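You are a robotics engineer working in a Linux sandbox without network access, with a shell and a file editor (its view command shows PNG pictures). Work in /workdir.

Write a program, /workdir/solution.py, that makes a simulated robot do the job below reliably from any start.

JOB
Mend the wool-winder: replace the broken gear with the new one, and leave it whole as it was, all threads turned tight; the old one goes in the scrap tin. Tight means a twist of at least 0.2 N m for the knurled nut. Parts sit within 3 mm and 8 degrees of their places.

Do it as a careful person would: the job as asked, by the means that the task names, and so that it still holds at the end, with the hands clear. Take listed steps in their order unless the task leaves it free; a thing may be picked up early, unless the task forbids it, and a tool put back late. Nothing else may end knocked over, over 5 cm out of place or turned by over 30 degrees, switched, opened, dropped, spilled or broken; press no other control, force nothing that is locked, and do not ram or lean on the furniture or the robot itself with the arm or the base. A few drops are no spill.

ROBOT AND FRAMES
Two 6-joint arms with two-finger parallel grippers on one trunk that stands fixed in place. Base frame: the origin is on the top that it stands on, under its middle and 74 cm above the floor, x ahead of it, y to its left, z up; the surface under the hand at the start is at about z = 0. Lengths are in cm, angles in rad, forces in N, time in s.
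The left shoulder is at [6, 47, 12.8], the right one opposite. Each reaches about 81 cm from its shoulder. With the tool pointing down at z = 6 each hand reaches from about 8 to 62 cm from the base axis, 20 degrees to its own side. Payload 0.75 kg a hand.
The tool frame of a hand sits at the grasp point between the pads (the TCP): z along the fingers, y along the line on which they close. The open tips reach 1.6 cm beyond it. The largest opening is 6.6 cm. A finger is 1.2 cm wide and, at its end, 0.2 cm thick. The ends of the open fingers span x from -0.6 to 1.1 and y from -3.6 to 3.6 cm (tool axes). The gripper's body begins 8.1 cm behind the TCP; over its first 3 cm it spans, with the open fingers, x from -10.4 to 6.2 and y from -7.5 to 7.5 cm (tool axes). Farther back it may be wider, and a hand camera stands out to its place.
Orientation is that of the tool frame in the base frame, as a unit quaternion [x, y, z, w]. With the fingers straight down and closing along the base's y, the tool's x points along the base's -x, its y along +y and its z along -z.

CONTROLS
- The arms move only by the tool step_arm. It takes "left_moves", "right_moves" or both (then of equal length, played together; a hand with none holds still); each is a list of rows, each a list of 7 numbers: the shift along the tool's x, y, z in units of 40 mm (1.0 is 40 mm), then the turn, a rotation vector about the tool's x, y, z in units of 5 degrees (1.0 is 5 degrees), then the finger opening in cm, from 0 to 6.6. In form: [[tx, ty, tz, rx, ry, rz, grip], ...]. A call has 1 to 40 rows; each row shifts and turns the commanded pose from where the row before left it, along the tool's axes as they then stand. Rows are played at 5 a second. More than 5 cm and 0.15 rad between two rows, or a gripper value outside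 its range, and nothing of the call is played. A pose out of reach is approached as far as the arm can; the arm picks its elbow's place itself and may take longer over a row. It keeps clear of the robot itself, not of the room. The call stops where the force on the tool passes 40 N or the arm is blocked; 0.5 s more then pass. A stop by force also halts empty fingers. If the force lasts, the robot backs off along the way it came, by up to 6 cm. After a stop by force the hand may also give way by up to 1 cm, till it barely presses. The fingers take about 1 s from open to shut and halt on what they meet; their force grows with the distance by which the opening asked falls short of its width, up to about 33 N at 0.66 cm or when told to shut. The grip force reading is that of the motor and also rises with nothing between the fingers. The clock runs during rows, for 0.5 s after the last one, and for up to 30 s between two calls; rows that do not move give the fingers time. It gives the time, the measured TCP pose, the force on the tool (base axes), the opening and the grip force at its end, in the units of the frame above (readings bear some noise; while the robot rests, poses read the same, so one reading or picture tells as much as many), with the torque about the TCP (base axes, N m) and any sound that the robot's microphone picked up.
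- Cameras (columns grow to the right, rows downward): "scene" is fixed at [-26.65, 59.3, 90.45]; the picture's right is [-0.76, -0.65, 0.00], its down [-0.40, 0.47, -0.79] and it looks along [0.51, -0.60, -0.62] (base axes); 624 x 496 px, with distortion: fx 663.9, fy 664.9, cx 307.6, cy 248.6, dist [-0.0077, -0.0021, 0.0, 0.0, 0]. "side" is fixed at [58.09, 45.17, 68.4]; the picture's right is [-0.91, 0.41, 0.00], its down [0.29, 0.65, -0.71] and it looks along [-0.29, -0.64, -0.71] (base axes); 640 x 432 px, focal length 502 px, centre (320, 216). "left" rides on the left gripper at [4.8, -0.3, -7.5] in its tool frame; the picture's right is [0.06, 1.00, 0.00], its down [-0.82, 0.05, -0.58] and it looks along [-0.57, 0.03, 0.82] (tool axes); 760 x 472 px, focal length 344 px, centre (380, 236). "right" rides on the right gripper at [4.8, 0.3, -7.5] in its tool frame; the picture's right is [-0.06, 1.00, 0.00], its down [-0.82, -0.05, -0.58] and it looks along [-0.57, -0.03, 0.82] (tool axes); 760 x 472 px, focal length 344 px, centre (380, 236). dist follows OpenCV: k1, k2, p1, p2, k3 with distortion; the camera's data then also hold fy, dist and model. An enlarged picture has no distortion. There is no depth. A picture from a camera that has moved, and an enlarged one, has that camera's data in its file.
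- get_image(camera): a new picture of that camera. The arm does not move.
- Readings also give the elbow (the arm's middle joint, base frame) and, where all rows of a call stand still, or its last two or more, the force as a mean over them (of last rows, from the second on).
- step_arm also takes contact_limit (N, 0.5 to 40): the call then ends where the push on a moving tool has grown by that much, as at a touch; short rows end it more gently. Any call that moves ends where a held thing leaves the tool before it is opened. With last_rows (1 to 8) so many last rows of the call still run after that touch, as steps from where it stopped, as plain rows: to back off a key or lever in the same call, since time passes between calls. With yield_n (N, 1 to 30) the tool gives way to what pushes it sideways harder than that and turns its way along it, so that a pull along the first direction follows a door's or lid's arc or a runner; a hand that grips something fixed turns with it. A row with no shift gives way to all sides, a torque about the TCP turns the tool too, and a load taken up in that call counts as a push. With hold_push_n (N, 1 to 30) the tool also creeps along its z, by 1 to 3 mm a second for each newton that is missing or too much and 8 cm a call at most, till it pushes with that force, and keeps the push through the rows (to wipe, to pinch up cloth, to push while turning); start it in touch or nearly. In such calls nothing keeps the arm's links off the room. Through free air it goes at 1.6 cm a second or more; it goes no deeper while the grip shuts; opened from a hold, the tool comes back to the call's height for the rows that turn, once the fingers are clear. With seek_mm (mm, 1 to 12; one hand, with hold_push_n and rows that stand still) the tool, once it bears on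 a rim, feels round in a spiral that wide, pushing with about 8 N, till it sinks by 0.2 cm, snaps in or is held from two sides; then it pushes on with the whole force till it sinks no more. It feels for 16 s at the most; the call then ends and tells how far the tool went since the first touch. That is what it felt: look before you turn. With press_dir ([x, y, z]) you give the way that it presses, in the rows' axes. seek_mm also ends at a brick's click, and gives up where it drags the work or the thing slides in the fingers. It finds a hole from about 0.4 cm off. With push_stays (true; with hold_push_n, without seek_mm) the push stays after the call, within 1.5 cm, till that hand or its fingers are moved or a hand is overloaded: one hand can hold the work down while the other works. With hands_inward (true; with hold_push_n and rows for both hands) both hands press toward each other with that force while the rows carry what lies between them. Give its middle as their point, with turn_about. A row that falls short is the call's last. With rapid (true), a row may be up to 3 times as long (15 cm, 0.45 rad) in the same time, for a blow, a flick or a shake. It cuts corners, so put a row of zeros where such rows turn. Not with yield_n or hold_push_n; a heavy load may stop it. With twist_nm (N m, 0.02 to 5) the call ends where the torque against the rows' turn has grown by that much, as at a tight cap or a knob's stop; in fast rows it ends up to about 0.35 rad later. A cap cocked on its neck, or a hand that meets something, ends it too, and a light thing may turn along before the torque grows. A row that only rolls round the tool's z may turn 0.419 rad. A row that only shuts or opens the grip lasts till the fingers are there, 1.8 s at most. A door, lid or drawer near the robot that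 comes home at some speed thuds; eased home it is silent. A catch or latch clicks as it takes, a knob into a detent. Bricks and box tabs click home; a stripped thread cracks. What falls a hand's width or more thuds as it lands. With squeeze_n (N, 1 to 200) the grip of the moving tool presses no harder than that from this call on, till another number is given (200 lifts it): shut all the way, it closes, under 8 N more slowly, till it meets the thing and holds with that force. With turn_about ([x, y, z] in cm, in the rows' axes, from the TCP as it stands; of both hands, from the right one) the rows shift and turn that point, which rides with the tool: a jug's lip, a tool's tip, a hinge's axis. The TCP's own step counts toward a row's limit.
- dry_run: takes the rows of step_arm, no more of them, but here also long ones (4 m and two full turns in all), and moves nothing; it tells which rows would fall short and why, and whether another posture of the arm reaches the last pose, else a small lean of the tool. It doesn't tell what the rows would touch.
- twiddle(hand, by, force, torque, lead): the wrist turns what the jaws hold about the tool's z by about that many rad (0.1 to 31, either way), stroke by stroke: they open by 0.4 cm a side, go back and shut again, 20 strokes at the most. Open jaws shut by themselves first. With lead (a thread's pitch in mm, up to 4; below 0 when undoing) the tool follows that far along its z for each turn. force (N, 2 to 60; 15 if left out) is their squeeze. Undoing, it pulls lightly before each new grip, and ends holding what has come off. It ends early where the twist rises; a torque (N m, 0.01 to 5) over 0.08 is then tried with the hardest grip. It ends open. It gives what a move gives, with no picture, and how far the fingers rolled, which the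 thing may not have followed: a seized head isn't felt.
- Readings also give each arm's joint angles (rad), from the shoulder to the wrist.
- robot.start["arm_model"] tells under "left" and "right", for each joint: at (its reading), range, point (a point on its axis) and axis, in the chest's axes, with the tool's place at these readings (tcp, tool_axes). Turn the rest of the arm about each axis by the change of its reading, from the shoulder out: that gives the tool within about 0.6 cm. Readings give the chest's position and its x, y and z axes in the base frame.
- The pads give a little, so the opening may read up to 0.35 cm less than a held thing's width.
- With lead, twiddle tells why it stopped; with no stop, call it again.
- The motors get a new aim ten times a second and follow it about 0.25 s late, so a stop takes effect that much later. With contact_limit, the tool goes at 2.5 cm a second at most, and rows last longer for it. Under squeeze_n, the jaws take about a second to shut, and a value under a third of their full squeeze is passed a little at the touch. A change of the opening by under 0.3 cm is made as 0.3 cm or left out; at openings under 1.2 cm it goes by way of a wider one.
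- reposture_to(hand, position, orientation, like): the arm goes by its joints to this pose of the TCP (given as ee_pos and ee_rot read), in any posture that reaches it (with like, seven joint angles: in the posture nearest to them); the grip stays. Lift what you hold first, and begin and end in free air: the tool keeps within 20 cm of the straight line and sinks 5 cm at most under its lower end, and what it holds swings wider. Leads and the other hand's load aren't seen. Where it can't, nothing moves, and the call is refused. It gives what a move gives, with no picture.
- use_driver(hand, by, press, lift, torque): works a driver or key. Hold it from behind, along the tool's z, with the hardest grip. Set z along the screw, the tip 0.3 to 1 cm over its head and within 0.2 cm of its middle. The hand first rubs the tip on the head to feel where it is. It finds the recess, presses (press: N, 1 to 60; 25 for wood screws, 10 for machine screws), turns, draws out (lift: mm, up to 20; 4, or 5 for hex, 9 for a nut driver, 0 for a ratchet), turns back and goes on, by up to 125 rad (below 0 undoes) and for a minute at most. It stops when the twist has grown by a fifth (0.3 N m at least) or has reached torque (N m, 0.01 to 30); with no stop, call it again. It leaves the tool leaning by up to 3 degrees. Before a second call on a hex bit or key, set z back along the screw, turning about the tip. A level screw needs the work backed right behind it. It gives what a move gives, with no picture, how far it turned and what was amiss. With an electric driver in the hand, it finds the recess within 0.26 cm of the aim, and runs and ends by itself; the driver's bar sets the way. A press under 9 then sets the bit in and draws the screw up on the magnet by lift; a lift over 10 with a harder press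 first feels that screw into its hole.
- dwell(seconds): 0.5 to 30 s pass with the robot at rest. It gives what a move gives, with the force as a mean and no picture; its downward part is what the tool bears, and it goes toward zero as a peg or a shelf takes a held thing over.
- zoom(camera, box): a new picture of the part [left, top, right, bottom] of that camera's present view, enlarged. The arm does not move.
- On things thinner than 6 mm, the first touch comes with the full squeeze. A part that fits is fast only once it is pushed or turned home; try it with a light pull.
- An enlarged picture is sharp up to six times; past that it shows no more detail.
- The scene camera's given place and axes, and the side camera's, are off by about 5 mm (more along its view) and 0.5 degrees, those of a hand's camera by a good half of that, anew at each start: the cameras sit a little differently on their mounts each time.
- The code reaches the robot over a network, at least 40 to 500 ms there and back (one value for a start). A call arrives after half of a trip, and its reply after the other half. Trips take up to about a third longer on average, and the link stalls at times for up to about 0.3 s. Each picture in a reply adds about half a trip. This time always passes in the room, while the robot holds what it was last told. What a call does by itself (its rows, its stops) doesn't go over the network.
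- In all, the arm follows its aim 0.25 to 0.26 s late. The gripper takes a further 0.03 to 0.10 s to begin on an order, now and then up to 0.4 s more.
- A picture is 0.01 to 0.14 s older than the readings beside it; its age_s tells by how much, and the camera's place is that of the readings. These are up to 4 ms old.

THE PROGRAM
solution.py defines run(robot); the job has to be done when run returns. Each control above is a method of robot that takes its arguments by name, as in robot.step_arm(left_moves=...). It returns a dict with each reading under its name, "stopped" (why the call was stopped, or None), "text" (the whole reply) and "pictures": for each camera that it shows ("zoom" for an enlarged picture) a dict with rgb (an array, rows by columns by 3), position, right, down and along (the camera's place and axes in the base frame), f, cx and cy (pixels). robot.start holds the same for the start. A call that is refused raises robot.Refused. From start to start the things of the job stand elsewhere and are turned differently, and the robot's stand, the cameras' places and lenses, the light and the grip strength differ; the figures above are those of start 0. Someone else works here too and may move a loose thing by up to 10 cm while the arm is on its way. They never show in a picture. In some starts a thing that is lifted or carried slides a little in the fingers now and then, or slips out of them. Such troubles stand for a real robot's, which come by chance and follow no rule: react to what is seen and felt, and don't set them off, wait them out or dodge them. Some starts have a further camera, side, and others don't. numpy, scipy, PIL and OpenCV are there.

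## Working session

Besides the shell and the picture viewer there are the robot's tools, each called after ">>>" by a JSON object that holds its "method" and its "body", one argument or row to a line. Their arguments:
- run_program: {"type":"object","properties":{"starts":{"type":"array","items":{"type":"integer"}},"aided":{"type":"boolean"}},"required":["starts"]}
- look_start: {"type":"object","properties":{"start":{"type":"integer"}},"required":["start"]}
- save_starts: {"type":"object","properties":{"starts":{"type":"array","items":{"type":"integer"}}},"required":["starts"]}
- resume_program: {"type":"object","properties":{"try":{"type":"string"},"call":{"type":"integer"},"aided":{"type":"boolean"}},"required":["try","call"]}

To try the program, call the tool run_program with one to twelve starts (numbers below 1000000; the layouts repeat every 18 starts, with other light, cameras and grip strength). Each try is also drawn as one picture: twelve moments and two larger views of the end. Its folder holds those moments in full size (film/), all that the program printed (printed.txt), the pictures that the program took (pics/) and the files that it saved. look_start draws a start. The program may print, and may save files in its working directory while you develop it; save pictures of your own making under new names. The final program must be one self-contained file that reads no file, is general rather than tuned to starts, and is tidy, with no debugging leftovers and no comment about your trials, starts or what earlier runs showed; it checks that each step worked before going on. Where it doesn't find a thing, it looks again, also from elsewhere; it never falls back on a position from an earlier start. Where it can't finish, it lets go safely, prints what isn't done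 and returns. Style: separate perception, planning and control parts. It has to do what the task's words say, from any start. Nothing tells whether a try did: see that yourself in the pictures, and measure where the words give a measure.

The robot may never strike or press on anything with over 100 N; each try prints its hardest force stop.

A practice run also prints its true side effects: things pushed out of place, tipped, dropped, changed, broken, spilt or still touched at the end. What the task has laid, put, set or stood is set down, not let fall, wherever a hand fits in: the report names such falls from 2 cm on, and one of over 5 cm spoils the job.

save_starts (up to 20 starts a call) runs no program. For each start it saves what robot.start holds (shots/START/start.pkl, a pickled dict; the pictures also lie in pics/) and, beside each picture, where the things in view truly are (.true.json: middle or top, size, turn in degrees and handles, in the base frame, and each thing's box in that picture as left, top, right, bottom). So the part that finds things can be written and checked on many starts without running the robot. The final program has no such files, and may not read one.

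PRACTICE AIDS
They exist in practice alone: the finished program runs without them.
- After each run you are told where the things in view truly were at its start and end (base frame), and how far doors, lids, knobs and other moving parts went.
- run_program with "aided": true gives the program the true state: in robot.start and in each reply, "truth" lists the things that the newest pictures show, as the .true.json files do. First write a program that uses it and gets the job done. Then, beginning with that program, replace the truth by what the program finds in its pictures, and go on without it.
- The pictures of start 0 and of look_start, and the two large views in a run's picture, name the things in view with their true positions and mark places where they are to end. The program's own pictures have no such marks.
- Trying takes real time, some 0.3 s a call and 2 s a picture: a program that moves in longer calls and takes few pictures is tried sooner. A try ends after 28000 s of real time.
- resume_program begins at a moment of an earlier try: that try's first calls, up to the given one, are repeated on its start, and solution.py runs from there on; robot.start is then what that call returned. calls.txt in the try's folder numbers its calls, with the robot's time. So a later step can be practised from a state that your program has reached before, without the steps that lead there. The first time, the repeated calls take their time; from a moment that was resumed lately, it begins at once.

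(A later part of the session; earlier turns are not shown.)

```bash
cd /workdir && cat src/h_plan.py
```

```text
# ======================================================================================
# Planning: grasps, places to put things, and routes
# ======================================================================================

PITCHES = (0.0, 0.2, -0.2, 0.4, -0.4, 0.6, -0.6)
HOLD_SPOTS = [(-3.8, BRIDGE_TOP), (-2.4, BRIDGE_TOP), (0.5, BRIDGE_TOP), (NUT_X[1] + 0.7, 6.3), (10.6, BRIDGE_TOP)]
BACK_OFF = 7.0


def room(movers, things, limit):
    """The least distance from the movers to the things or the board, or limit if that is less."""
    for mover in movers:
        skin = mover.skin()
        limit = min(limit, skin[:, 2].min() - BOARD_Z)
        for thing in things:
            if np.linalg.norm(mover.pose(mover.middle) - thing.pose(thing.middle)) < mover.radius + thing.radius + limit:
                limit = min(thing.nearest(skin, limit), mover.nearest(thing.skin(), limit))
    return limit


def hand_fits(tool, gap, things):
    return all(room([hand_at(tool.shifted(rise * UP), gap)], things, 1.0) > 0.35 for rise in (0.5, 2.5))


def opening(part, place=None):
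    """How far the fingers open to take a part, or to leave it at a place."""
    return min(OPEN, part.width + {None: 1.8, "tin": 0.5}.get(place, 1.3))


def effort(arm, tool, rise):
    """How awkward a pose is for an arm that must also rise from it; infinite if it can't be done."""
    low, high = arm.as_read(tool), arm.as_read(tool.shifted(rise * UP))
    if not (arm.chain.reaches(low, 1.5) and arm.chain.reaches(high, 1.0)):
        return np.inf
    span, _, roll = arm.chain.posture(low)
    return 0.3 * abs(roll) + 0.15 * max(span - 54, 0) + 0.15 * max(30 - span, 0)


def askew(tool, bench):
    """A cost for not closing across the winder, from where the hand's camera sees it best."""
    return 0.8 * abs(tool.R[:, 1] @ bench.base.pose.R[:, 0])


def cheapest(options, works):
    """Of (cost, option) pairs, the cheapest whose option works."""
    for cost, option in sorted(options, key=lambda pair: pair[0]):
        if cost < np.inf and works(option):
            return cost, option
    return np.inf, None


def grasp_on(part, turn, pitch):
    """The tool's pose in a part's frame."""
    tool = Pose(R=rot_z(turn) @ DOWN @ rot([0.0, pitch, 0.0]))
    height = part.tips + 0.7 * np.cos(pitch) + 0.6 * abs(np.sin(pitch))
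    return tool.shifted(height * UP - tool([part.pad, 0.0, PINCH[2]]))


def rise_from(part):
    """How far a part must rise to be free of where it is."""
    return {"seat": part.clear, "holder": 2.0, "tin": 2.6}.get(part.place, 1.0) + 0.6


def grasp_options(bench, arm, part):
    """The ways in which an arm might take a part, with their costs, the cheapest first."""
    options, rise = [], max(rise_from(part), part.top - part.tips + 0.6)
    for pitch, turn in itertools.product(PITCHES, circle(part.grips)):
        if abs(pitch) <= part.most_pitch:
            grasp = grasp_on(part, turn, pitch)
            tool = part.pose @ grasp
            cost = 3 * abs(pitch) + 6 * pitch ** 2 + askew(tool, bench) * (part.place == "seat")
            options.append((cost + effort(arm, tool, rise), pitch, grasp))
    return sorted((option for option in options if option[0] < np.inf), key=lambda option: option[0])


def can_take(bench, arm, part, things):
    return any(hand_fits(part.pose @ grasp, opening(part), things + [part])
               for _, pitch, grasp in grasp_options(bench, arm, part) if abs(pitch) < 0.3)


class Target:
    """Where a part is to go, as an offset from a thing. entry and clear are as for a part's seat."""

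    def __init__(self, place, anchor, offset, entry=0.0, clear=0.0):
        self.place, self.anchor, self.offset, self.entry, self.clear = place, anchor, offset, entry, clear

    @property
    def pose(self):
        return self.anchor.pose @ self.offset


def place_of(bench, part, place):
    """The target for a part on its seat, in the holder or in the tin."""
    if place == "seat":
        return Target(place, bench.base, part.seat.shifted(part.rest * UP), part.entry - part.rest,
                      part.clear - part.rest)
    if place == "holder":
        return Target(place, bench.holder, flat(0, 0, HOLDER_SEAT), 2.0, 2.0)
    return Target(place, bench.tin, flat(0, 0, TIN_FLOOR), 0.0, 2.6)


def plan_target(bench, arm, part, grasp, place):
    """The best turn at which to put a part on its seat, in the holder or in the tin."""
    options, things = [], bench.things(part)
    for turn in circle(part.sides):
        target = place_of(bench, part, place)
        target.offset = target.offset @ flat(0, 0, 0, turn)
        tool = target.pose @ grasp
        options.append((effort(arm, tool, target.clear + 0.6) + askew(tool, bench) * (place == "seat"), target))
    return cheapest(options, lambda target: hand_fits(target.pose @ grasp, opening(part, place), things))


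def bare_places(bench, arm, part, things, other):
    """Poses on the board that leave room round a part, with their costs, the cheapest first."""
    taken = cKDTree(bench.board.pose.inv()(np.vstack([thing.skin() for thing in things]))[:, :2])
    grid = np.stack(np.meshgrid(np.arange(-32, 33, 2.0), np.arange(-23, 4, 1.5), [BOARD_Z]), -1).reshape(-1, 3)
    spots = bench.board.pose(grid)
    cost = 0.04 * np.linalg.norm(spots - part.pose.p, axis=1)
    if not other:
        cost += 0.1 * np.maximum(10 - np.abs(spots[:, 1]), 0)
    for user in filter(None, (arm, other)):
        cost += 0.3 * np.maximum(np.linalg.norm((spots - user.chain.shoulder)[:, :2], axis=1) - 52, 0)
    grid, cost = (a[(cost < 8) & (spots[:, 0] > 19)] for a in (grid, cost))
    footprint, places = np.unique(part.points.round(1) * (1, 1, 0), axis=0), []
    for turn in circle(24) if part.sides == 1 else [0.0]:
        points = (grid[:, None] + footprint @ rot_z(turn).T)[..., :2]
        free = np.minimum(taken.query(points, distance_upper_bound=4.5)[0],
                          1.5 + np.min((35, 25) - np.abs(points), -1)).min(1)
        total = cost + 0.6 * np.maximum(4.5 - free, 0)
        places += [(total[k], flat(*grid[k], turn)) for k in np.flatnonzero(free > 2.2)]
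    return sorted(places, key=lambda place: place[0])


def plan_parking(bench, arm, part, grasp, other=None):
    """A bare place on the board for a part; with other, one from which this other arm can take it on."""
    things = bench.things(part) + [body for owner, body in bench.reserved.items() if owner is not part]
    best, best_cost = None, np.inf
    for cost, place in bare_places(bench, arm, part, things, other):
        if cost + 0.3 >= best_cost:
            break
        targets = [Target("board", bench.board, place @ flat(0, 0, 0, turn), 0.0, 1.0)
                   for turn in circle(min(part.sides, 8))]
        options = [(cost + effort(arm, target.pose @ grasp, part.top - part.tips + 1.5), target) for target in targets]
        cost, target = cheapest([option for option in options if option[0] < best_cost],
                                lambda target: hand_fits(target.pose @ grasp, opening(part), things))
        if target and (not other or can_take(bench, other, part.at(target.pose), things)):
            best, best_cost = target, cost
    return best_cost, best


def reserve_room(bench, arms):
    """Keep room on the board for the long bridge, and for the broken gear if it may have to change arms."""
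    gear, bridge = bench.parts["broken gear"], bench.parts["bridge"]
    relay = nearer(arms, bench.base.pose(gear.seat.p)) is not nearer(arms, bench.tin.pose.p)
    for part in [gear] * relay + [bridge]:
        plans = [plan_parking(bench, arm, part, grasp_on(part, 0.0, 0.0), other if part is gear else None)
                 for arm, other in (arms, arms[::-1]) if part is gear or can_take(bench, arm, part, [])]
        _, target = min(plans, key=lambda plan: plan[0], default=(0, None))
        if target:
            bench.reserved[part] = part.at(target.pose)


def backed_off(tool, distance):
    return tool.shifted(-distance * tool.R[:, 2])


def hold_options(bench, arm, part):
    """Poses in which shut fingers can keep the winder down while a part is pulled off, the cheapest first."""
    winder, crank, pull_x = bench.base.pose, bench.parts["crank"], part.seat.p[0]
    way = np.sign(winder.R[:, 0] @ (part.pose.p - arm.chain.shoulder))
    options = []
    for x, z in HOLD_SPOTS + [(LARGE_X, HUB_TOP + crank.top)] * (crank.place == "seat"):
        press = max((25 * (14 + end * pull_x) - 15 * 14) / (14 + end * x) for end in (-1, 1))
        if way * (pull_x - x) < 3 or press > 32:
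            continue
        for heading, tilt, turn in itertools.product(np.arange(-3, 4) * 0.4, (0.45, 0.65, 0.85, 1.0), circle(8)):
            yaw = winder.yaw + heading + np.pi * (way < 0)
            tool = tool_at([0, 0, 0], yaw + turn, tilt * np.cross(-UP, rot_z(yaw)[:, 0]))
            tool = tool.shifted(winder([x, 0, z]) - tool(FINGER_END))
            if arm.chain.reaches(arm.as_read(backed_off(tool, BACK_OFF))):
                cost = 3.5 * tilt ** 2 + 0.5 * abs(heading) + 0.1 * max(press - 15, 0)
                options.append((cost + effort(arm, tool, 1), tool))
    return sorted((option for option in options if option[0] < np.inf), key=lambda option: option[0])


def plan_hold(bench, holds, part, puller):
    """The cheapest of the holds that keeps clear of the things and of the pulling hand."""
    if not holds:
        return np.inf, None
    things, pulling = bench.things(), [hand_at(puller.shifted(rise * UP), part.width) for rise in (0, 2.5)]
    corners = hand_at(Pose(), 0).points[::5]
    near = pulling[0].distance(np.vstack([tool(corners) for _, tool in holds])).reshape(len(holds), -1).min(1)

    def fits(tool):
        hands = [hand_at(backed_off(tool, back), 0) for back in (0, BACK_OFF / 2, BACK_OFF)]
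        return (room([hand_at(tool.shifted(1.3 * UP), 0)], things, 1.0) > 0.7 and room(hands[:2], pulling, 1.0) > 0.7
                and room(hands[2:], things + pulling, 2.5) > 2.0)

    return cheapest([hold for hold, distance in zip(holds, near) if distance > 0.9], fits)


class Move:
    """One arm's taking of a part to a target; hold is the other hand's pose if the part has to be pulled off."""

    def __init__(self, arm, grasp, target, hold):
        self.arm, self.grasp, self.target, self.hold = arm, grasp, target, hold


def plan_grasps(bench, arm, other, part):
    """For each pitch of the tool the best grasp, with its cost and with the other hand's hold if it needs one."""
    tight = part.fit == "push" and part.place == "seat"
    options, things, best = grasp_options(bench, arm, part), bench.things(), {}
    holds = hold_options(bench, other, part) if tight and options else []
    for cost, pitch, grasp in options:
        rivals = [found[0] for key, found in best.items() if tight or key == pitch]
        tool, least = part.pose @ grasp, holds[0][0] if holds else 0.0
        if cost + least < min(rivals, default=np.inf) and hand_fits(tool, opening(part), things):
            extra, hold = plan_hold(bench, holds, part, tool) if tight else (0.0, None)
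            if cost + extra < min(rivals, default=np.inf):
                best[pitch] = cost + extra, grasp, hold
    return list(best.values())


def plan_onward(bench, arm, other, part, grasp, place, relay):
    """Where an arm can put a part: at a place, or, as a relay, on the board for the other arm to take it there."""
    if relay:
        if nearer([arm, other], place_of(bench, part, place).pose.p) is arm:
            return np.inf, None
        return plan_parking(bench, arm, part, grasp, other)
    return plan_parking(bench, arm, part, grasp) if place == "board" else plan_target(bench, arm, part, grasp, place)


def plan_move(bench, arms, part, place):
    """The easiest way to take a part to a place, or else to where the other arm can take it on."""
    options = [(*option, arm, other) for arm, other in (arms, arms[::-1])
               for option in plan_grasps(bench, arm, other, part)]
    for relay in (False,) if place == "board" else (False, True):
        best, best_cost = None, np.inf
        for cost, grasp, hold, arm, other in sorted(options, key=lambda option: option[0]):
            if cost + 0.5 < best_cost:
                extra, target = plan_onward(bench, arm, other, part, grasp, place, relay)
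                if cost + extra < best_cost:
                    best, best_cost = Move(arm, grasp, target, hold), cost + extra
        if best:
            return best
    bench.reserved.clear()
    raise Trouble(f"no arm can take the {part.name}")


def within_reach(arm, tool):
    """The pose, leaning away from the shoulder as far as it must for the arm to get there."""
    axis = np.cross(-UP, rot_z(arm.chain.bearing(tool.p))[:, 0])
    for lean in np.arange(0, 1.0, 0.05):
        leaning = tool.turned(lean * axis, tool.p)
        if arm.chain.posture(arm.as_read(leaning))[0] < arm.chain.upper + arm.chain.fore - 0.8:
            break
    return leaning


def plan_route(arm, goal, things, margin=1.8):
    """The lowest way to a pose, or to just above it, on which the hand and its load keep clear of all things."""
    shapes = [hand_at(Pose(), max(arm.gap, arm.grip))] + ([arm.load.at(arm.hold)] if arm.load else [])
    poses, heights = [arm.pose] + arm.chain.between(arm.pose, goal), []
    for pose in poses:
        for _ in range(25):
            lack = margin - room(moved(shapes, within_reach(arm, pose)), things, margin)
            if lack <= 0:
                break
            pose = pose.shifted(max(lack, 0.4) * UP)
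        heights.append(pose.p[2])
    heights = np.array(heights)
    lifted = np.where(heights > [pose.p[2] for pose in poses], heights, 0)
    cruise = np.maximum(heights, np.maximum(np.r_[0, lifted[:-1]], np.r_[lifted[1:], 0]))
    cruise = np.minimum(np.maximum.accumulate(cruise), np.maximum.accumulate(cruise[::-1])[::-1])
    route = [Pose([*pose.p[:2], z], pose.R) for pose, z in zip(poses + [goal], [*cruise, heights[-1]])]
    return [within_reach(arm, pose) for pose in route]


def viewpoint(arm, point, height):
    """A pose from which a hand's camera has a good view of a point."""
    yaw = arm.chain.bearing(point)
    return within_reach(arm, tool_at([*(point - 0.25 * height * rot_z(yaw)[:, 0] + 2 * rot_z(yaw)[:, 0])[:2], height], yaw))


def nearer(arms, point):
    return min(arms, key=lambda arm: np.linalg.norm(point - arm.chain.shoulder))


def resting_pose(arm):
    way = np.sign(arm.chain.shoulder[1])
    position = np.array([30.0, 40.0 * way, 23.0])
    return tool_at(position, arm.chain.bearing(position) - 0.6 * way)
```

```bash
cd /workdir && cat src/i_arm.py
```

```text
# ======================================================================================
# Control: one arm
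# ======================================================================================

JOINT_SCATTER = np.array([1.3, 2.2, 2.0, 2.5, 2.0, 2.5]) / 1000
JOINT_LAG = np.array([[-4, -27, -10, -4, -4, -4], [4, 9, 10, 4, 4, 4]]) / 1000   # when turning back, and on
SAG = 0.5
FINE, ROUGH = (0.06, 0.15, 0.01), (0.15, 0.3, 0.02)   # how near a pose: sideways, in height, in angle


def joints_to_move(jacobian, miss, within):
    """The joint turns that best remove a miss. Each joint that breaks free lands a little off, so few are used."""
    scale = 1 / np.array([within[0], within[0], within[1], within[2], within[2], within[2]])
    weighted, wanted = jacobian * scale[:, None], miss * scale
    best, best_cost = np.zeros(6), np.inf
    for pattern in range(1, 64):
        used = np.array([pattern >> j & 1 for j in range(6)], bool)
        turns = np.zeros(6)
        turns[used] = np.linalg.lstsq(weighted[:, used], wanted, rcond=None)[0]
        cost = np.sum((weighted @ turns - wanted) ** 2) + np.sum((weighted * JOINT_SCATTER)[:, used] ** 2)
        if cost < best_cost:
            best, best_cost = turns, cost
    return best


def is_within(miss, within, factor=1.0):
    return np.all(np.array([np.hypot(*miss[:2]), abs(miss[2]), np.linalg.norm(miss[3:])]) < np.multiply(within, factor))


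class Link:
    """The robot and its latest readings."""

    def __init__(self, robot):
        self.robot, self.readings, self.sounds = robot, dict(robot.start), []

    def call(self, name, **arguments):
        try:
            reply = getattr(self.robot, name)(**arguments)
        except self.robot.Refused as refusal:
            raise Trouble(f"refused: {refusal}")
        self.readings.update(reply)
        self.sounds += str(reply.get("heard", "")).replace(",", " ").split()
        return reply


class Arm:
    """Moves one hand to true poses, allowing for joint friction and for the error of its readings."""

    def __init__(self, link, side):
        self.link, self.side = link, side
        start = link.robot.start
        self.chain = Chain(start["arm_model"][side], Pose(start["chest position"], np.transpose(start["chest axes"])))
        self.command, self.grip, self.lag = self.read(), OPEN, JOINT_LAG.copy()
        self.nominal_mount = self.read().inv() @ View(start["pictures"][side]).camera
        self.mount = self.nominal_mount
        self.error, self.fixed_at, self.stuck = np.zeros(6), None, 0.0
        self.load = self.hold = self.first_hold = None    # the part in the hand, and its pose in the tool's frame

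    def reading(self, name):
        return self.link.readings[f"{self.side}_{name}"]

    @property
    def gap(self):
        return self.reading("finger_gap")

    @property
    def force(self):
        return np.array(self.reading("contact_force"))

    @property
    def twist(self):
        """The torque with which the hand turns something clockwise."""
        return -self.read().R[:, 2] @ self.reading("ft_torque")

    def holds(self, part):
        return self.grip < self.gap and abs(self.gap - part.width) < 0.3 + 0.12 * part.width

    def read(self):
        return Pose(self.reading("ee_pos"), Rotation.from_quat(self.reading("ee_rot")).as_matrix())

    @property
    def pose(self):
        return displaced(self.read(), self.error)

    def as_read(self, pose):
        return displaced(pose, -self.error)

    def jacobian(self):
        return self.chain.forward(np.array(self.reading("joint angles"))[Chain.JOINTS])[1]

    @property
    def focus(self):
        """The point in the tool's frame that has to be placed well."""
        return self.hold.p if self.load else PINCH

    def miss(self, goal):
        pose = self.pose
        return np.r_[goal(self.focus) - pose(self.focus), rotvec(goal.R @ pose.R.T)]

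    def look(self):
        view = View(self.link.call("get_image", camera=self.side)["pictures"][self.side])
        view.read = view.camera @ self.nominal_mount.inv()
        view.tool = displaced(view.read, self.error)
        view.camera = view.tool @ self.mount
        hide_fingers(view, view.tool, self.gap)
        return view

    def calibrate_mount(self):
        view = View(self.link.call("get_image", camera=self.side)["pictures"][self.side])
        self.mount, share = find_mount(view, self.nominal_mount, self.gap)
        return share > 0.6

    def doubt(self):
        """How far the hand may be from where it is thought to be."""
        if self.fixed_at is None:
            return 2.0
        change = difference(self.read(), self.fixed_at)
        return min(0.15 + 0.03 * np.linalg.norm(change[:3]) + 0.1 * np.linalg.norm(change[3:]), 0.8)

    def correct(self, view, motion):
        """Take note that a picture was taken from a pose that differs by motion from the one believed."""
        view.camera, view.tool = motion @ view.camera, motion @ view.tool
        self.error, self.fixed_at = difference(view.tool, view.read), view.read
        if self.load:
            self.load.pose = view.screens[-1].pose = view.tool @ self.hold

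    def play(self, rows, end, **options):
        """Play rows that bring the commanded pose to end. Tells whether they were stopped by the twist."""
        for first in range(0, len(rows), 40):
            reply = self.link.call("step_arm", **{self.side + "_moves": rows[first:first + 40]}, **options)
            if reply["stopped"] or "out of reach" in reply["text"]:
                self.command = self.read()
                if reply["stopped"] and "twist_nm" in options:
                    return True
                raise Trouble(reply["stopped"] or "a pose is out of reach")
        self.command = end
        return False

    def row(self, shift=(0, 0, 0), turn=(0, 0, 0)):
        return [*(float(s) / 4 for s in shift), *(float(t) / 5 for t in np.degrees(turn)), float(self.grip)]

    def send(self, commands, step, rest=0, **options):
        rows, at = [], self.command
        for command in commands:
            turn = rotvec(at.R.T @ command.R)
            count = int(np.ceil(max(np.linalg.norm(command.p - at.p) / step, np.linalg.norm(turn) / 0.145) - 1e-6))
            rows += [self.row((at.R @ rot(turn * k / count)).T @ (command.p - at.p) / count, turn / count)
                     for k in range(count)]
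            at = command
        self.play(rows + [self.row()] * max(rest, not rows), at, **options)

    def travel(self, route):
        self.send([self.as_read(pose).shifted(SAG * UP) for pose in route], step=3.2)

    def nudge(self, goal, within=FINE, step=0.8, free=True, rest=0):
        """A short straight move, with each joint commanded past its goal by what its friction holds back."""
        start, jacobian = self.read(), self.jacobian()
        at_focus = jacobian + np.r_[np.cross(jacobian[3:].T, start.R @ self.focus).T, np.zeros((3, 6))]
        needed = joints_to_move(at_focus, self.miss(goal), within)
        ahead, middle = np.linalg.solve(jacobian, difference(self.command, start)), self.lag.mean(0)
        still = middle + 0.6 * (np.clip(ahead, *self.lag) - middle)
        lead = np.where(needed == 0, still, np.where(needed > 0, self.lag[1], self.lag[0]))
        commands = [displaced(start, jacobian @ (needed + lead))]
        if free and np.linalg.norm((jacobian @ needed)[:3]) > 0.6:
            commands.insert(0, displaced(start, jacobian @ (middle + 0.8 * (lead - middle))))
        self.send(commands, step, rest)
        if free:
            ahead = np.linalg.solve(self.jacobian(), difference(self.command, self.read()))
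            for j in np.flatnonzero(needed):
                way = int(needed[j] > 0)
                change = np.clip(ahead[j] - self.lag[way, j], -0.01, 0.01)
                self.lag[way, j] += 0.35 * change
                self.lag[:, j] += 0.15 * change
            self.lag = np.clip(self.lag, JOINT_LAG - 0.014, JOINT_LAG + 0.014)

    def settle(self, goal, within=FINE, tries=6):
        """Nudge through free air until the hand is close to a pose."""
        for attempt in range(tries):
            if is_within(self.miss(goal), within, 1 + 0.08 * attempt):
                return
            self.nudge(goal, within)

    def relax(self):
        """Stop pushing on whatever the hand touches."""
        self.send([displaced(self.read(), self.jacobian() @ self.lag.mean(0))], step=1.0)

    def back_off(self):
        """Leave what the fingers touch or stand round, going back along them."""
        self.relax()
        lifted = self.pose.shifted(0.7 * UP)
        self.travel([lifted, within_reach(self, backed_off(lifted, BACK_OFF - 1))])

    def slide(self, distance, push, stride, line=None, force=34, resume=False):
        """Go straight up, or down for a negative distance. Tells whether the hand got there.

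        It gives up when its aim leads it by push, or at this force. Without a line to keep to it gives way sideways.
        """
        way, start = np.sign(distance), self.pose
        self.stuck = min(self.stuck, push - 0.2) * resume
        while True:
            pose = self.pose
            left = abs(distance) - way * (pose.p[2] - start.p[2])
            if left < 0.1:
                return True
            if self.stuck > push or (self.stuck > 0.3 and -way * self.force[2] > force):
                return False
            lead, R = min(self.stuck + min(left, stride), max(stride, push + 0.15)), (line or start).R
            aim = np.array([*(line or pose)(self.focus)[:2], pose(self.focus)[2] + way * lead])
            self.nudge(Pose(aim - R @ self.focus, R), (0.06, 0.08, 0.012), free=False)
            self.stuck = max(lead - way * (self.pose(self.focus)[2] - pose(self.focus)[2]), 0.0)

    def wiggle(self, radius, twist):
        """Circle the command sideways, and rock it about the vertical, keeping up the push."""
        middle, about = self.command, self.command(self.focus)
        ring = [middle.turned(twist * np.sin(angle) * UP, about).shifted(radius * rot_z(angle)[:, 0])
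                for angle in circle(8)]
        self.send(ring + [middle], step=1.0)

    @property
    def roll(self):
        return self.chain.posture(self.command)[2]

    def roll_to(self, roll, per_row=0.41, **options):
        """Turn the last joint alone. Tells whether the twist stopped it."""
        turn = self.roll - roll
        count = max(1, int(np.ceil(abs(turn) / per_row)))
        return self.play([self.row(turn=(0, 0, turn / count))] * count, self.command @ flat(0, 0, 0, turn), **options)

    def set_grip(self, gap, **options):
        self.grip = gap
        self.play([self.row()], self.command, **options)
```

```bash
cd /workdir && cat src/j_skills.py src/z_job.py
```

```text
# ======================================================================================
# Control: the skills of the two arms
# ======================================================================================

STROKE, NUT_GAP = 2.8, 3.6      # a stroke on a nut runs between these rolls of the wrist; the opening between strokes
TIGHT = 0.28                    # N m
FEEL = [(0.0, 0.0)] * 2 + [radius * rot_z(angle)[:2, 0] for radius, first in ((0.12, 0.0), (0.22, 0.6))
                           for angle in first + circle(5) * 2]


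class Hands:
    """Takes, carries, fits and turns the parts."""

    def __init__(self, robot):
        self.link, self.bench = Link(robot), Bench()
        self.arms = [Arm(self.link, "left"), Arm(self.link, "right")]
        self.eyes = Eyes(self.link, self.arms, self.bench)
        self.at_work = list(self.arms)

    def other(self, arm):
        return self.arms[arm is self.arms[0]]

    def fly(self, arm, goal, alone=True):
        """Go through free air to a pose, or to just above it. The other arm makes way first."""
        other = self.other(arm)
        if alone:
            self.rest(other)
        if arm not in self.at_work:
            self.at_work.append(arm)
        arm.travel(plan_route(arm, goal, self.bench.things() + [hand_at(other.pose, other.gap)]))

    def rest(self, arm):
        if arm in self.at_work:
            self.fly(arm, resting_pose(arm), alone=False)
            self.at_work.remove(arm)

    def line_up(self, arm, thing, goal, within=FINE):
        """Look at a thing and correct until the hand is at goal(), a pose that depends on what is seen."""
        for attempt in range(6):
            self.eyes.watch(arm, thing)
            miss = arm.miss(goal())
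            if is_within(miss, within, 1.6 + 0.3 * attempt):
                return
            arm.settle(goal(), within if np.linalg.norm(miss[:3]) < 1.5 else ROUGH)
        raise Trouble("the hand does not come to rest where it should")

    def hunt(self, thing):
        """Look for a thing where it was last, and then all over the board."""
        bench, last = self.bench, thing.pose
        grid = [bench.board.pose([x, y, BOARD_Z]) for x in np.arange(-30, 31, 15) for y in (-22, -11, -1)]
        for spot in [last.p] + sorted(grid, key=lambda spot: np.linalg.norm(spot - last.p)):
            arm = nearer(self.arms, spot)
            self.fly(arm, viewpoint(arm, spot, 13))
            thing.pose = flat(*spot[:2], BOARD_Z, last.yaw)
            if self.eyes.locate(self.eyes.look(arm), thing, radius=13, least=0.6):
                return
        thing.pose = last
        raise Trouble("a thing is nowhere to be seen")

    # ---- taking ----

    def reach_for(self, arm, part, grasp, gap):
        """Bring the open fingers round a part."""
        def above():
            return (part.pose @ grasp).shifted((part.top - part.tips + 0.6) * UP)

        arm.grip = gap
        self.fly(arm, above())
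        self.line_up(arm, part, above)
        tool = part.pose @ grasp
        arm.slide(tool.p[2] - arm.pose.p[2], push=0.45, stride=1.0, line=tool)
        if arm.pose.p[2] > tool.p[2] + 0.35:
            raise Trouble(f"the fingers do not get round the {part.name}")

    def grip(self, arm, part, squeeze=None):
        arm.set_grip(0.0, squeeze_n=squeeze or part.squeeze)
        if not arm.holds(part):
            raise Trouble(f"the fingers have missed the {part.name}")

    def withdraw(self, arm, part):
        """Raise the open fingers above a part."""
        arm.slide(part.top - part.tips + 0.7, push=0.6, stride=2.0, line=arm.pose)

    def take(self, part, move):
        arm, screwed = move.arm, part.fit == "thread" and part.place == "seat"
        if screwed:
            self.loosen(arm, part)
        self.reach_for(arm, part, move.grasp, opening(part))
        hold, top = arm.pose.inv() @ part.pose, arm.pose.p[2] + rise_from(part)
        hold.p[1] = 0.0
        self.grip(arm, part)
        if move.hold:
            self.pull_off(arm, part, move.hold)
        elif screwed:
            self.lift_nut(arm, part)
        for _ in range(3):
            if arm.slide(max(top - arm.pose.p[2], 0.0), push=0.7, stride=0.7):
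                break
            arm.wiggle(0.4, 0.03)
        else:
            raise Trouble(f"the {part.name} does not come free")
        if not arm.holds(part):
            raise Trouble(f"the {part.name} has stayed behind")
        arm.load, arm.hold, arm.first_hold, part.place = part, hold, hold, "hand"
        self.bench.reserved.pop(part, None)
        self.eyes.look(arm)
        if move.hold:
            self.rest(self.other(arm))

    def press_with_tips(self, arm, pose, force):
        """Come to a pose on the winder along the shut fingers, and press down there."""
        arm.grip = 0.0
        self.fly(arm, backed_off(pose, BACK_OFF).shifted(0.8 * UP), alone=False)
        self.line_up(arm, self.bench.base, lambda: backed_off(pose, BACK_OFF / 2).shifted(0.8 * UP), ROUGH)
        self.line_up(arm, self.bench.base, lambda: pose.shifted(0.5 * UP), ROUGH)
        arm.slide(-2.5, push=3.0, stride=0.5, line=pose, force=force)

    def pull_off(self, arm, part, hold):
        """Pull a gripped part off its shaft while the other hand keeps the winder down."""
        helper, start = self.other(arm), arm.pose.p[2]
        self.press_with_tips(helper, hold, 22)
        self.link.sounds.clear()
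        while "pop" not in self.link.sounds and arm.pose.p[2] < start + 1.6:
            if not arm.slide(0.4, push=2.2, stride=0.17, force=35, resume=True):
                break
        free = "pop" in self.link.sounds or (arm.force[2] > -14 and arm.pose.p[2] > start + 1.0)
        if not free:
            arm.settle(Pose([*arm.pose.p[:2], start], arm.pose.R), ROUGH, tries=1)
        helper.back_off()
        if not free:
            raise Trouble(f"the {part.name} does not come off")

    # ---- putting ----

    def put(self, arm, target):
        part = arm.load

        def tool(height, aside=(0.0, 0.0)):
            pose = target.pose.shifted([*aside, height])
            if part.teeth and target.place == "seat":
                now = (arm.pose @ arm.hold).yaw - pose.yaw
                pose = pose @ flat(0, 0, 0, now + wrap(self.bench.mesh() - now, part.teeth.pitch))
            return pose @ arm.hold.inv()

        self.fly(arm, tool(target.clear + 0.6))
        if target.place == "board":
            self.eyes.look(arm)
            arm.settle(tool(1.2), ROUGH, tries=3)
        elif target.clear > target.entry:
            self.line_up(arm, target.anchor, lambda: tool(target.clear + 0.5), ROUGH)
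        if target.entry:
            self.insert(arm, target, tool)
        else:
            arm.slide(tool(-0.9).p[2] - arm.pose.p[2], push=0.45, stride=0.5, line=tool(0.0))
            if self.height(arm, target) > 0.9:
                raise Trouble(f"something is in the way of the {part.name}")
        self.release(arm, target)

    def height(self, arm, target):
        return (arm.pose @ arm.hold).p[2] - target.pose.p[2]

    def insert(self, arm, target, tool):
        """Lower a part onto its pin or into its hole; where it catches, lift it and try a little to the side."""
        part, over = arm.load, target.entry + 0.35
        for aside in FEEL:
            self.line_up(arm, target.anchor, lambda: tool(over, aside))
            for shake in (0.0, 0.4, 0.7):
                if shake:
                    arm.wiggle(shake, 0.1 if part.teeth else 0.02)
                arm.slide(-self.height(arm, target) - 0.4, push=0.6, stride=0.5, line=tool(0.0, aside), resume=shake > 0)
                self.eyes.watch(arm, target.anchor)
                if part.fit == "push" and self.height(arm, target) < target.entry - 0.15:
                    arm.slide(-self.height(arm, target) - 0.8, push=3.2, stride=0.3, force=33, resume=True)
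                    self.eyes.watch(arm, target.anchor)
                    return
                if self.height(arm, target) < 0.25:
                    return
            arm.slide(over - self.height(arm, target), push=0.8, stride=0.7)
        raise Trouble(f"the {part.name} does not go in")

    def release(self, arm, target):
        part = arm.load
        arm.relax()
        part.pose, part.place, arm.load = arm.pose @ arm.hold, target.place, None
        arm.set_grip(opening(part, target.place))
        self.withdraw(arm, part)
        self.eyes.watch(arm, part)

    # ---- nuts ----

    def reach_for_stroke(self, arm, nut, roll):
        yaw = arm.chain.bearing(nut.pose.p) + roll
        self.reach_for(arm, nut, grasp_on(nut, yaw - nut.pose.yaw, 0.0), NUT_GAP)

    def swing_back(self, arm, nut, roll):
        """Open, turn the wrist back for another stroke, and centre the fingers on the nut again."""
        arm.set_grip(NUT_GAP)
        arm.roll_to(roll)
        self.eyes.watch(arm, nut)
        arm.settle(nut.pose @ grasp_on(nut, yaw_and_lean(arm.pose)[0] - nut.pose.yaw, 0.0), (0.1, 0.15, 0.015), tries=3)

    def loosen(self, arm, nut):
        """Undo a nut until it no longer rises."""
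        self.reach_for_stroke(arm, nut, -STROKE)
        for _ in range(9):
            last = self.bench.height(nut) > NUT_FREE - 0.1
            self.grip(arm, nut)
            arm.roll_to(STROKE)
            if last:
                break
            self.swing_back(arm, nut, -STROKE)
        arm.set_grip(NUT_GAP)
        self.withdraw(arm, nut)

    def lift_nut(self, arm, nut):
        """Lift a gripped nut a little, and see that the winder does not come with it."""
        start = arm.pose
        arm.slide(0.45, push=0.5, stride=0.25)
        nut.pose = nut.pose.shifted((arm.pose.p[2] - start.p[2]) / 2 * UP)
        self.eyes.watch(arm, nut)
        if self.bench.height(nut) < NUT_FREE + 0.15:
            arm.settle(start, ROUGH, tries=2)
            raise Trouble(f"the {nut.name} is still on its thread")

    def tighten(self, nut):
        """Run a nut down with a light grip, and then turn it tight."""
        arm = nearer(self.arms, nut.pose.p)
        self.reach_for_stroke(arm, nut, STROKE)
        for _ in range(11):
            self.grip(arm, nut, squeeze=8)
            if arm.roll_to(-STROKE + 0.5, twist_nm=0.1) and self.is_tight(arm, nut):
                break
            self.swing_back(arm, nut, STROKE)
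        else:
            raise Trouble(f"the {nut.name} does not get tight")
        arm.set_grip(NUT_GAP)
        self.withdraw(arm, nut)
        self.eyes.watch(arm, nut)
        if self.bench.height(nut) > 0.22:
            raise Trouble(f"the {nut.name} has jammed above the bridge")

    def is_tight(self, arm, nut):
        """Turn on in small steps with the full grip. Tells whether the twist has risen to what is asked for."""
        self.grip(arm, nut)
        while arm.roll > -STROKE:
            arm.roll_to(arm.roll - 0.02)
            if arm.twist > TIGHT:
                arm.relax()
                return True
        return False


# ======================================================================================
# The job
# ======================================================================================

STEPS = [("cone", "board"), ("guide", "holder"), ("turntable", "board"), ("crank", "board"), ("crank's nut", "board"),
         ("guide's nut", "board"), ("bridge", "board"), ("broken gear", "tin"), ("new gear", "seat"), ("bridge", "seat"),
         ("crank's nut", "seat"), ("guide's nut", "seat"), ("crank's nut", "tight"), ("guide's nut", "tight"),
         ("guide", "seat"), ("crank", "seat"), ("turntable", "seat"), ("cone", "seat")]
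WORDS = {"board": "take the {} off", "holder": "take the {} out", "tin": "put the {} in the scrap tin",
         "seat": "fit the {}", "tight": "tighten the {}"}


class Job:
    """Runs the steps in their order, and puts right what goes wrong on the way."""

    def __init__(self, robot):
        self.hands = Hands(robot)
        self.bench, self.arms, self.eyes = self.hands.bench, self.hands.arms, self.hands.eyes
        self.missing, self.steps = [], list(STEPS)

    def insist(self, action, *arguments):
        for attempt in range(7):
            try:
                if attempt:
                    self.recover(set_down=attempt % 2 == 0)
                self.find_missing()
                return action(*arguments)
            except Trouble as trouble:
                print(f"Trouble: {trouble}.")
                if isinstance(trouble, Lost) and trouble.thing not in self.missing:
                    self.missing.append(trouble.thing)
        raise Trouble("too many attempts have failed")

    def recover(self, set_down):
        """Bring the hands clear of what they touch. A part that is still held is kept, or set down to be taken anew."""
        for arm in sorted(self.hands.at_work, key=lambda arm: arm.gap):
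            part = arm.load
            if part and not arm.holds(part):
                part.pose, part.place, arm.load = arm.pose @ arm.hold, None, None
                self.missing.append(part)
            if arm.load:
                arm.relax()
                arm.slide(2.0, push=0.9, stride=0.7)
            else:
                if arm.grip < arm.gap - 0.5:
                    arm.relax()
                    arm.set_grip(min(OPEN, arm.gap + 1.0))
                arm.back_off()
        for arm in self.arms:
            if arm.load and set_down:
                self.put_held(arm, "board")

    def find_missing(self):
        while self.missing:
            thing = self.missing[0]
            if isinstance(thing, Part):
                thing.place = None
            self.hands.hunt(thing)
            if isinstance(thing, Part):
                thing.place = "board"
            self.missing.pop(0)

    def get_ready(self):
        for arm in self.arms:
            seen = arm.calibrate_mount()
            arm.travel(arm.chain.between(arm.pose, resting_pose(arm)))
            if not (seen or arm.calibrate_mount()):
                raise Trouble("a hand's camera does not show its fingers")
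        self.hands.at_work.clear()
        self.eyes.survey()
        for arm in self.arms:
            self.hands.fly(arm, viewpoint(arm, self.bench.base.pose([-5.0, 0.0, 0.0]), 18))
            self.eyes.watch(arm, self.bench.base)
        self.missing.append(self.bench.parts["new gear"])
        self.find_missing()
        reserve_room(self.bench, self.arms)

    def put_held(self, arm, place):
        """Put what an arm holds at a place, or else on the board."""
        for where, relay in ((place, False), (place, place != "board"), ("board", False)):
            _, target = plan_onward(self.bench, arm, self.hands.other(arm), arm.load, arm.hold.inv(), where, relay)
            if target:
                return self.hands.put(arm, target)
        raise Trouble(f"there is no room for the {arm.load.name}")

    def bring(self, part, place):
        for _ in range(4):
            if part.place == place and (place != "seat" or self.bench.height(part) < part.rest + 0.25):
                return
            if part.place == "hand":
                self.put_held(self.arms[self.arms[1].load is part], place)
            else:
                move = plan_move(self.bench, self.arms, part, place)
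                self.hands.take(part, move)
                self.hands.put(move.arm, move.target)
        raise Trouble(f"the {part.name} does not stay where it is put")

    def do_next_step(self):
        name, goal = self.steps[0]
        if goal == "tight":
            self.insist(self.hands.tighten, self.bench.parts[name])
        else:
            self.insist(self.bring, self.bench.parts[name], goal)
        self.steps.pop(0)

    def finish(self):
        """Let go of anything that is still held, and take the hands away."""
        if self.steps:
            self.recover(set_down=True)
        for arm in self.arms:
            arm.grip = arm.grip if arm.load else OPEN
            self.hands.rest(arm)


def run(robot):
    job = Job(robot)
    try:
        job.insist(job.get_ready)
        while job.steps:
            job.do_next_step()
    except Trouble as trouble:
        print(f"Giving up: {trouble}. Not done: " + "; ".join(WORDS[goal].format(name) for name, goal in job.steps))
    try:
        job.finish()
    except Trouble as trouble:
        print(f"The hands could not be cleared: {trouble}.")
    if not job.steps:
        print("The winder is mended.")
```

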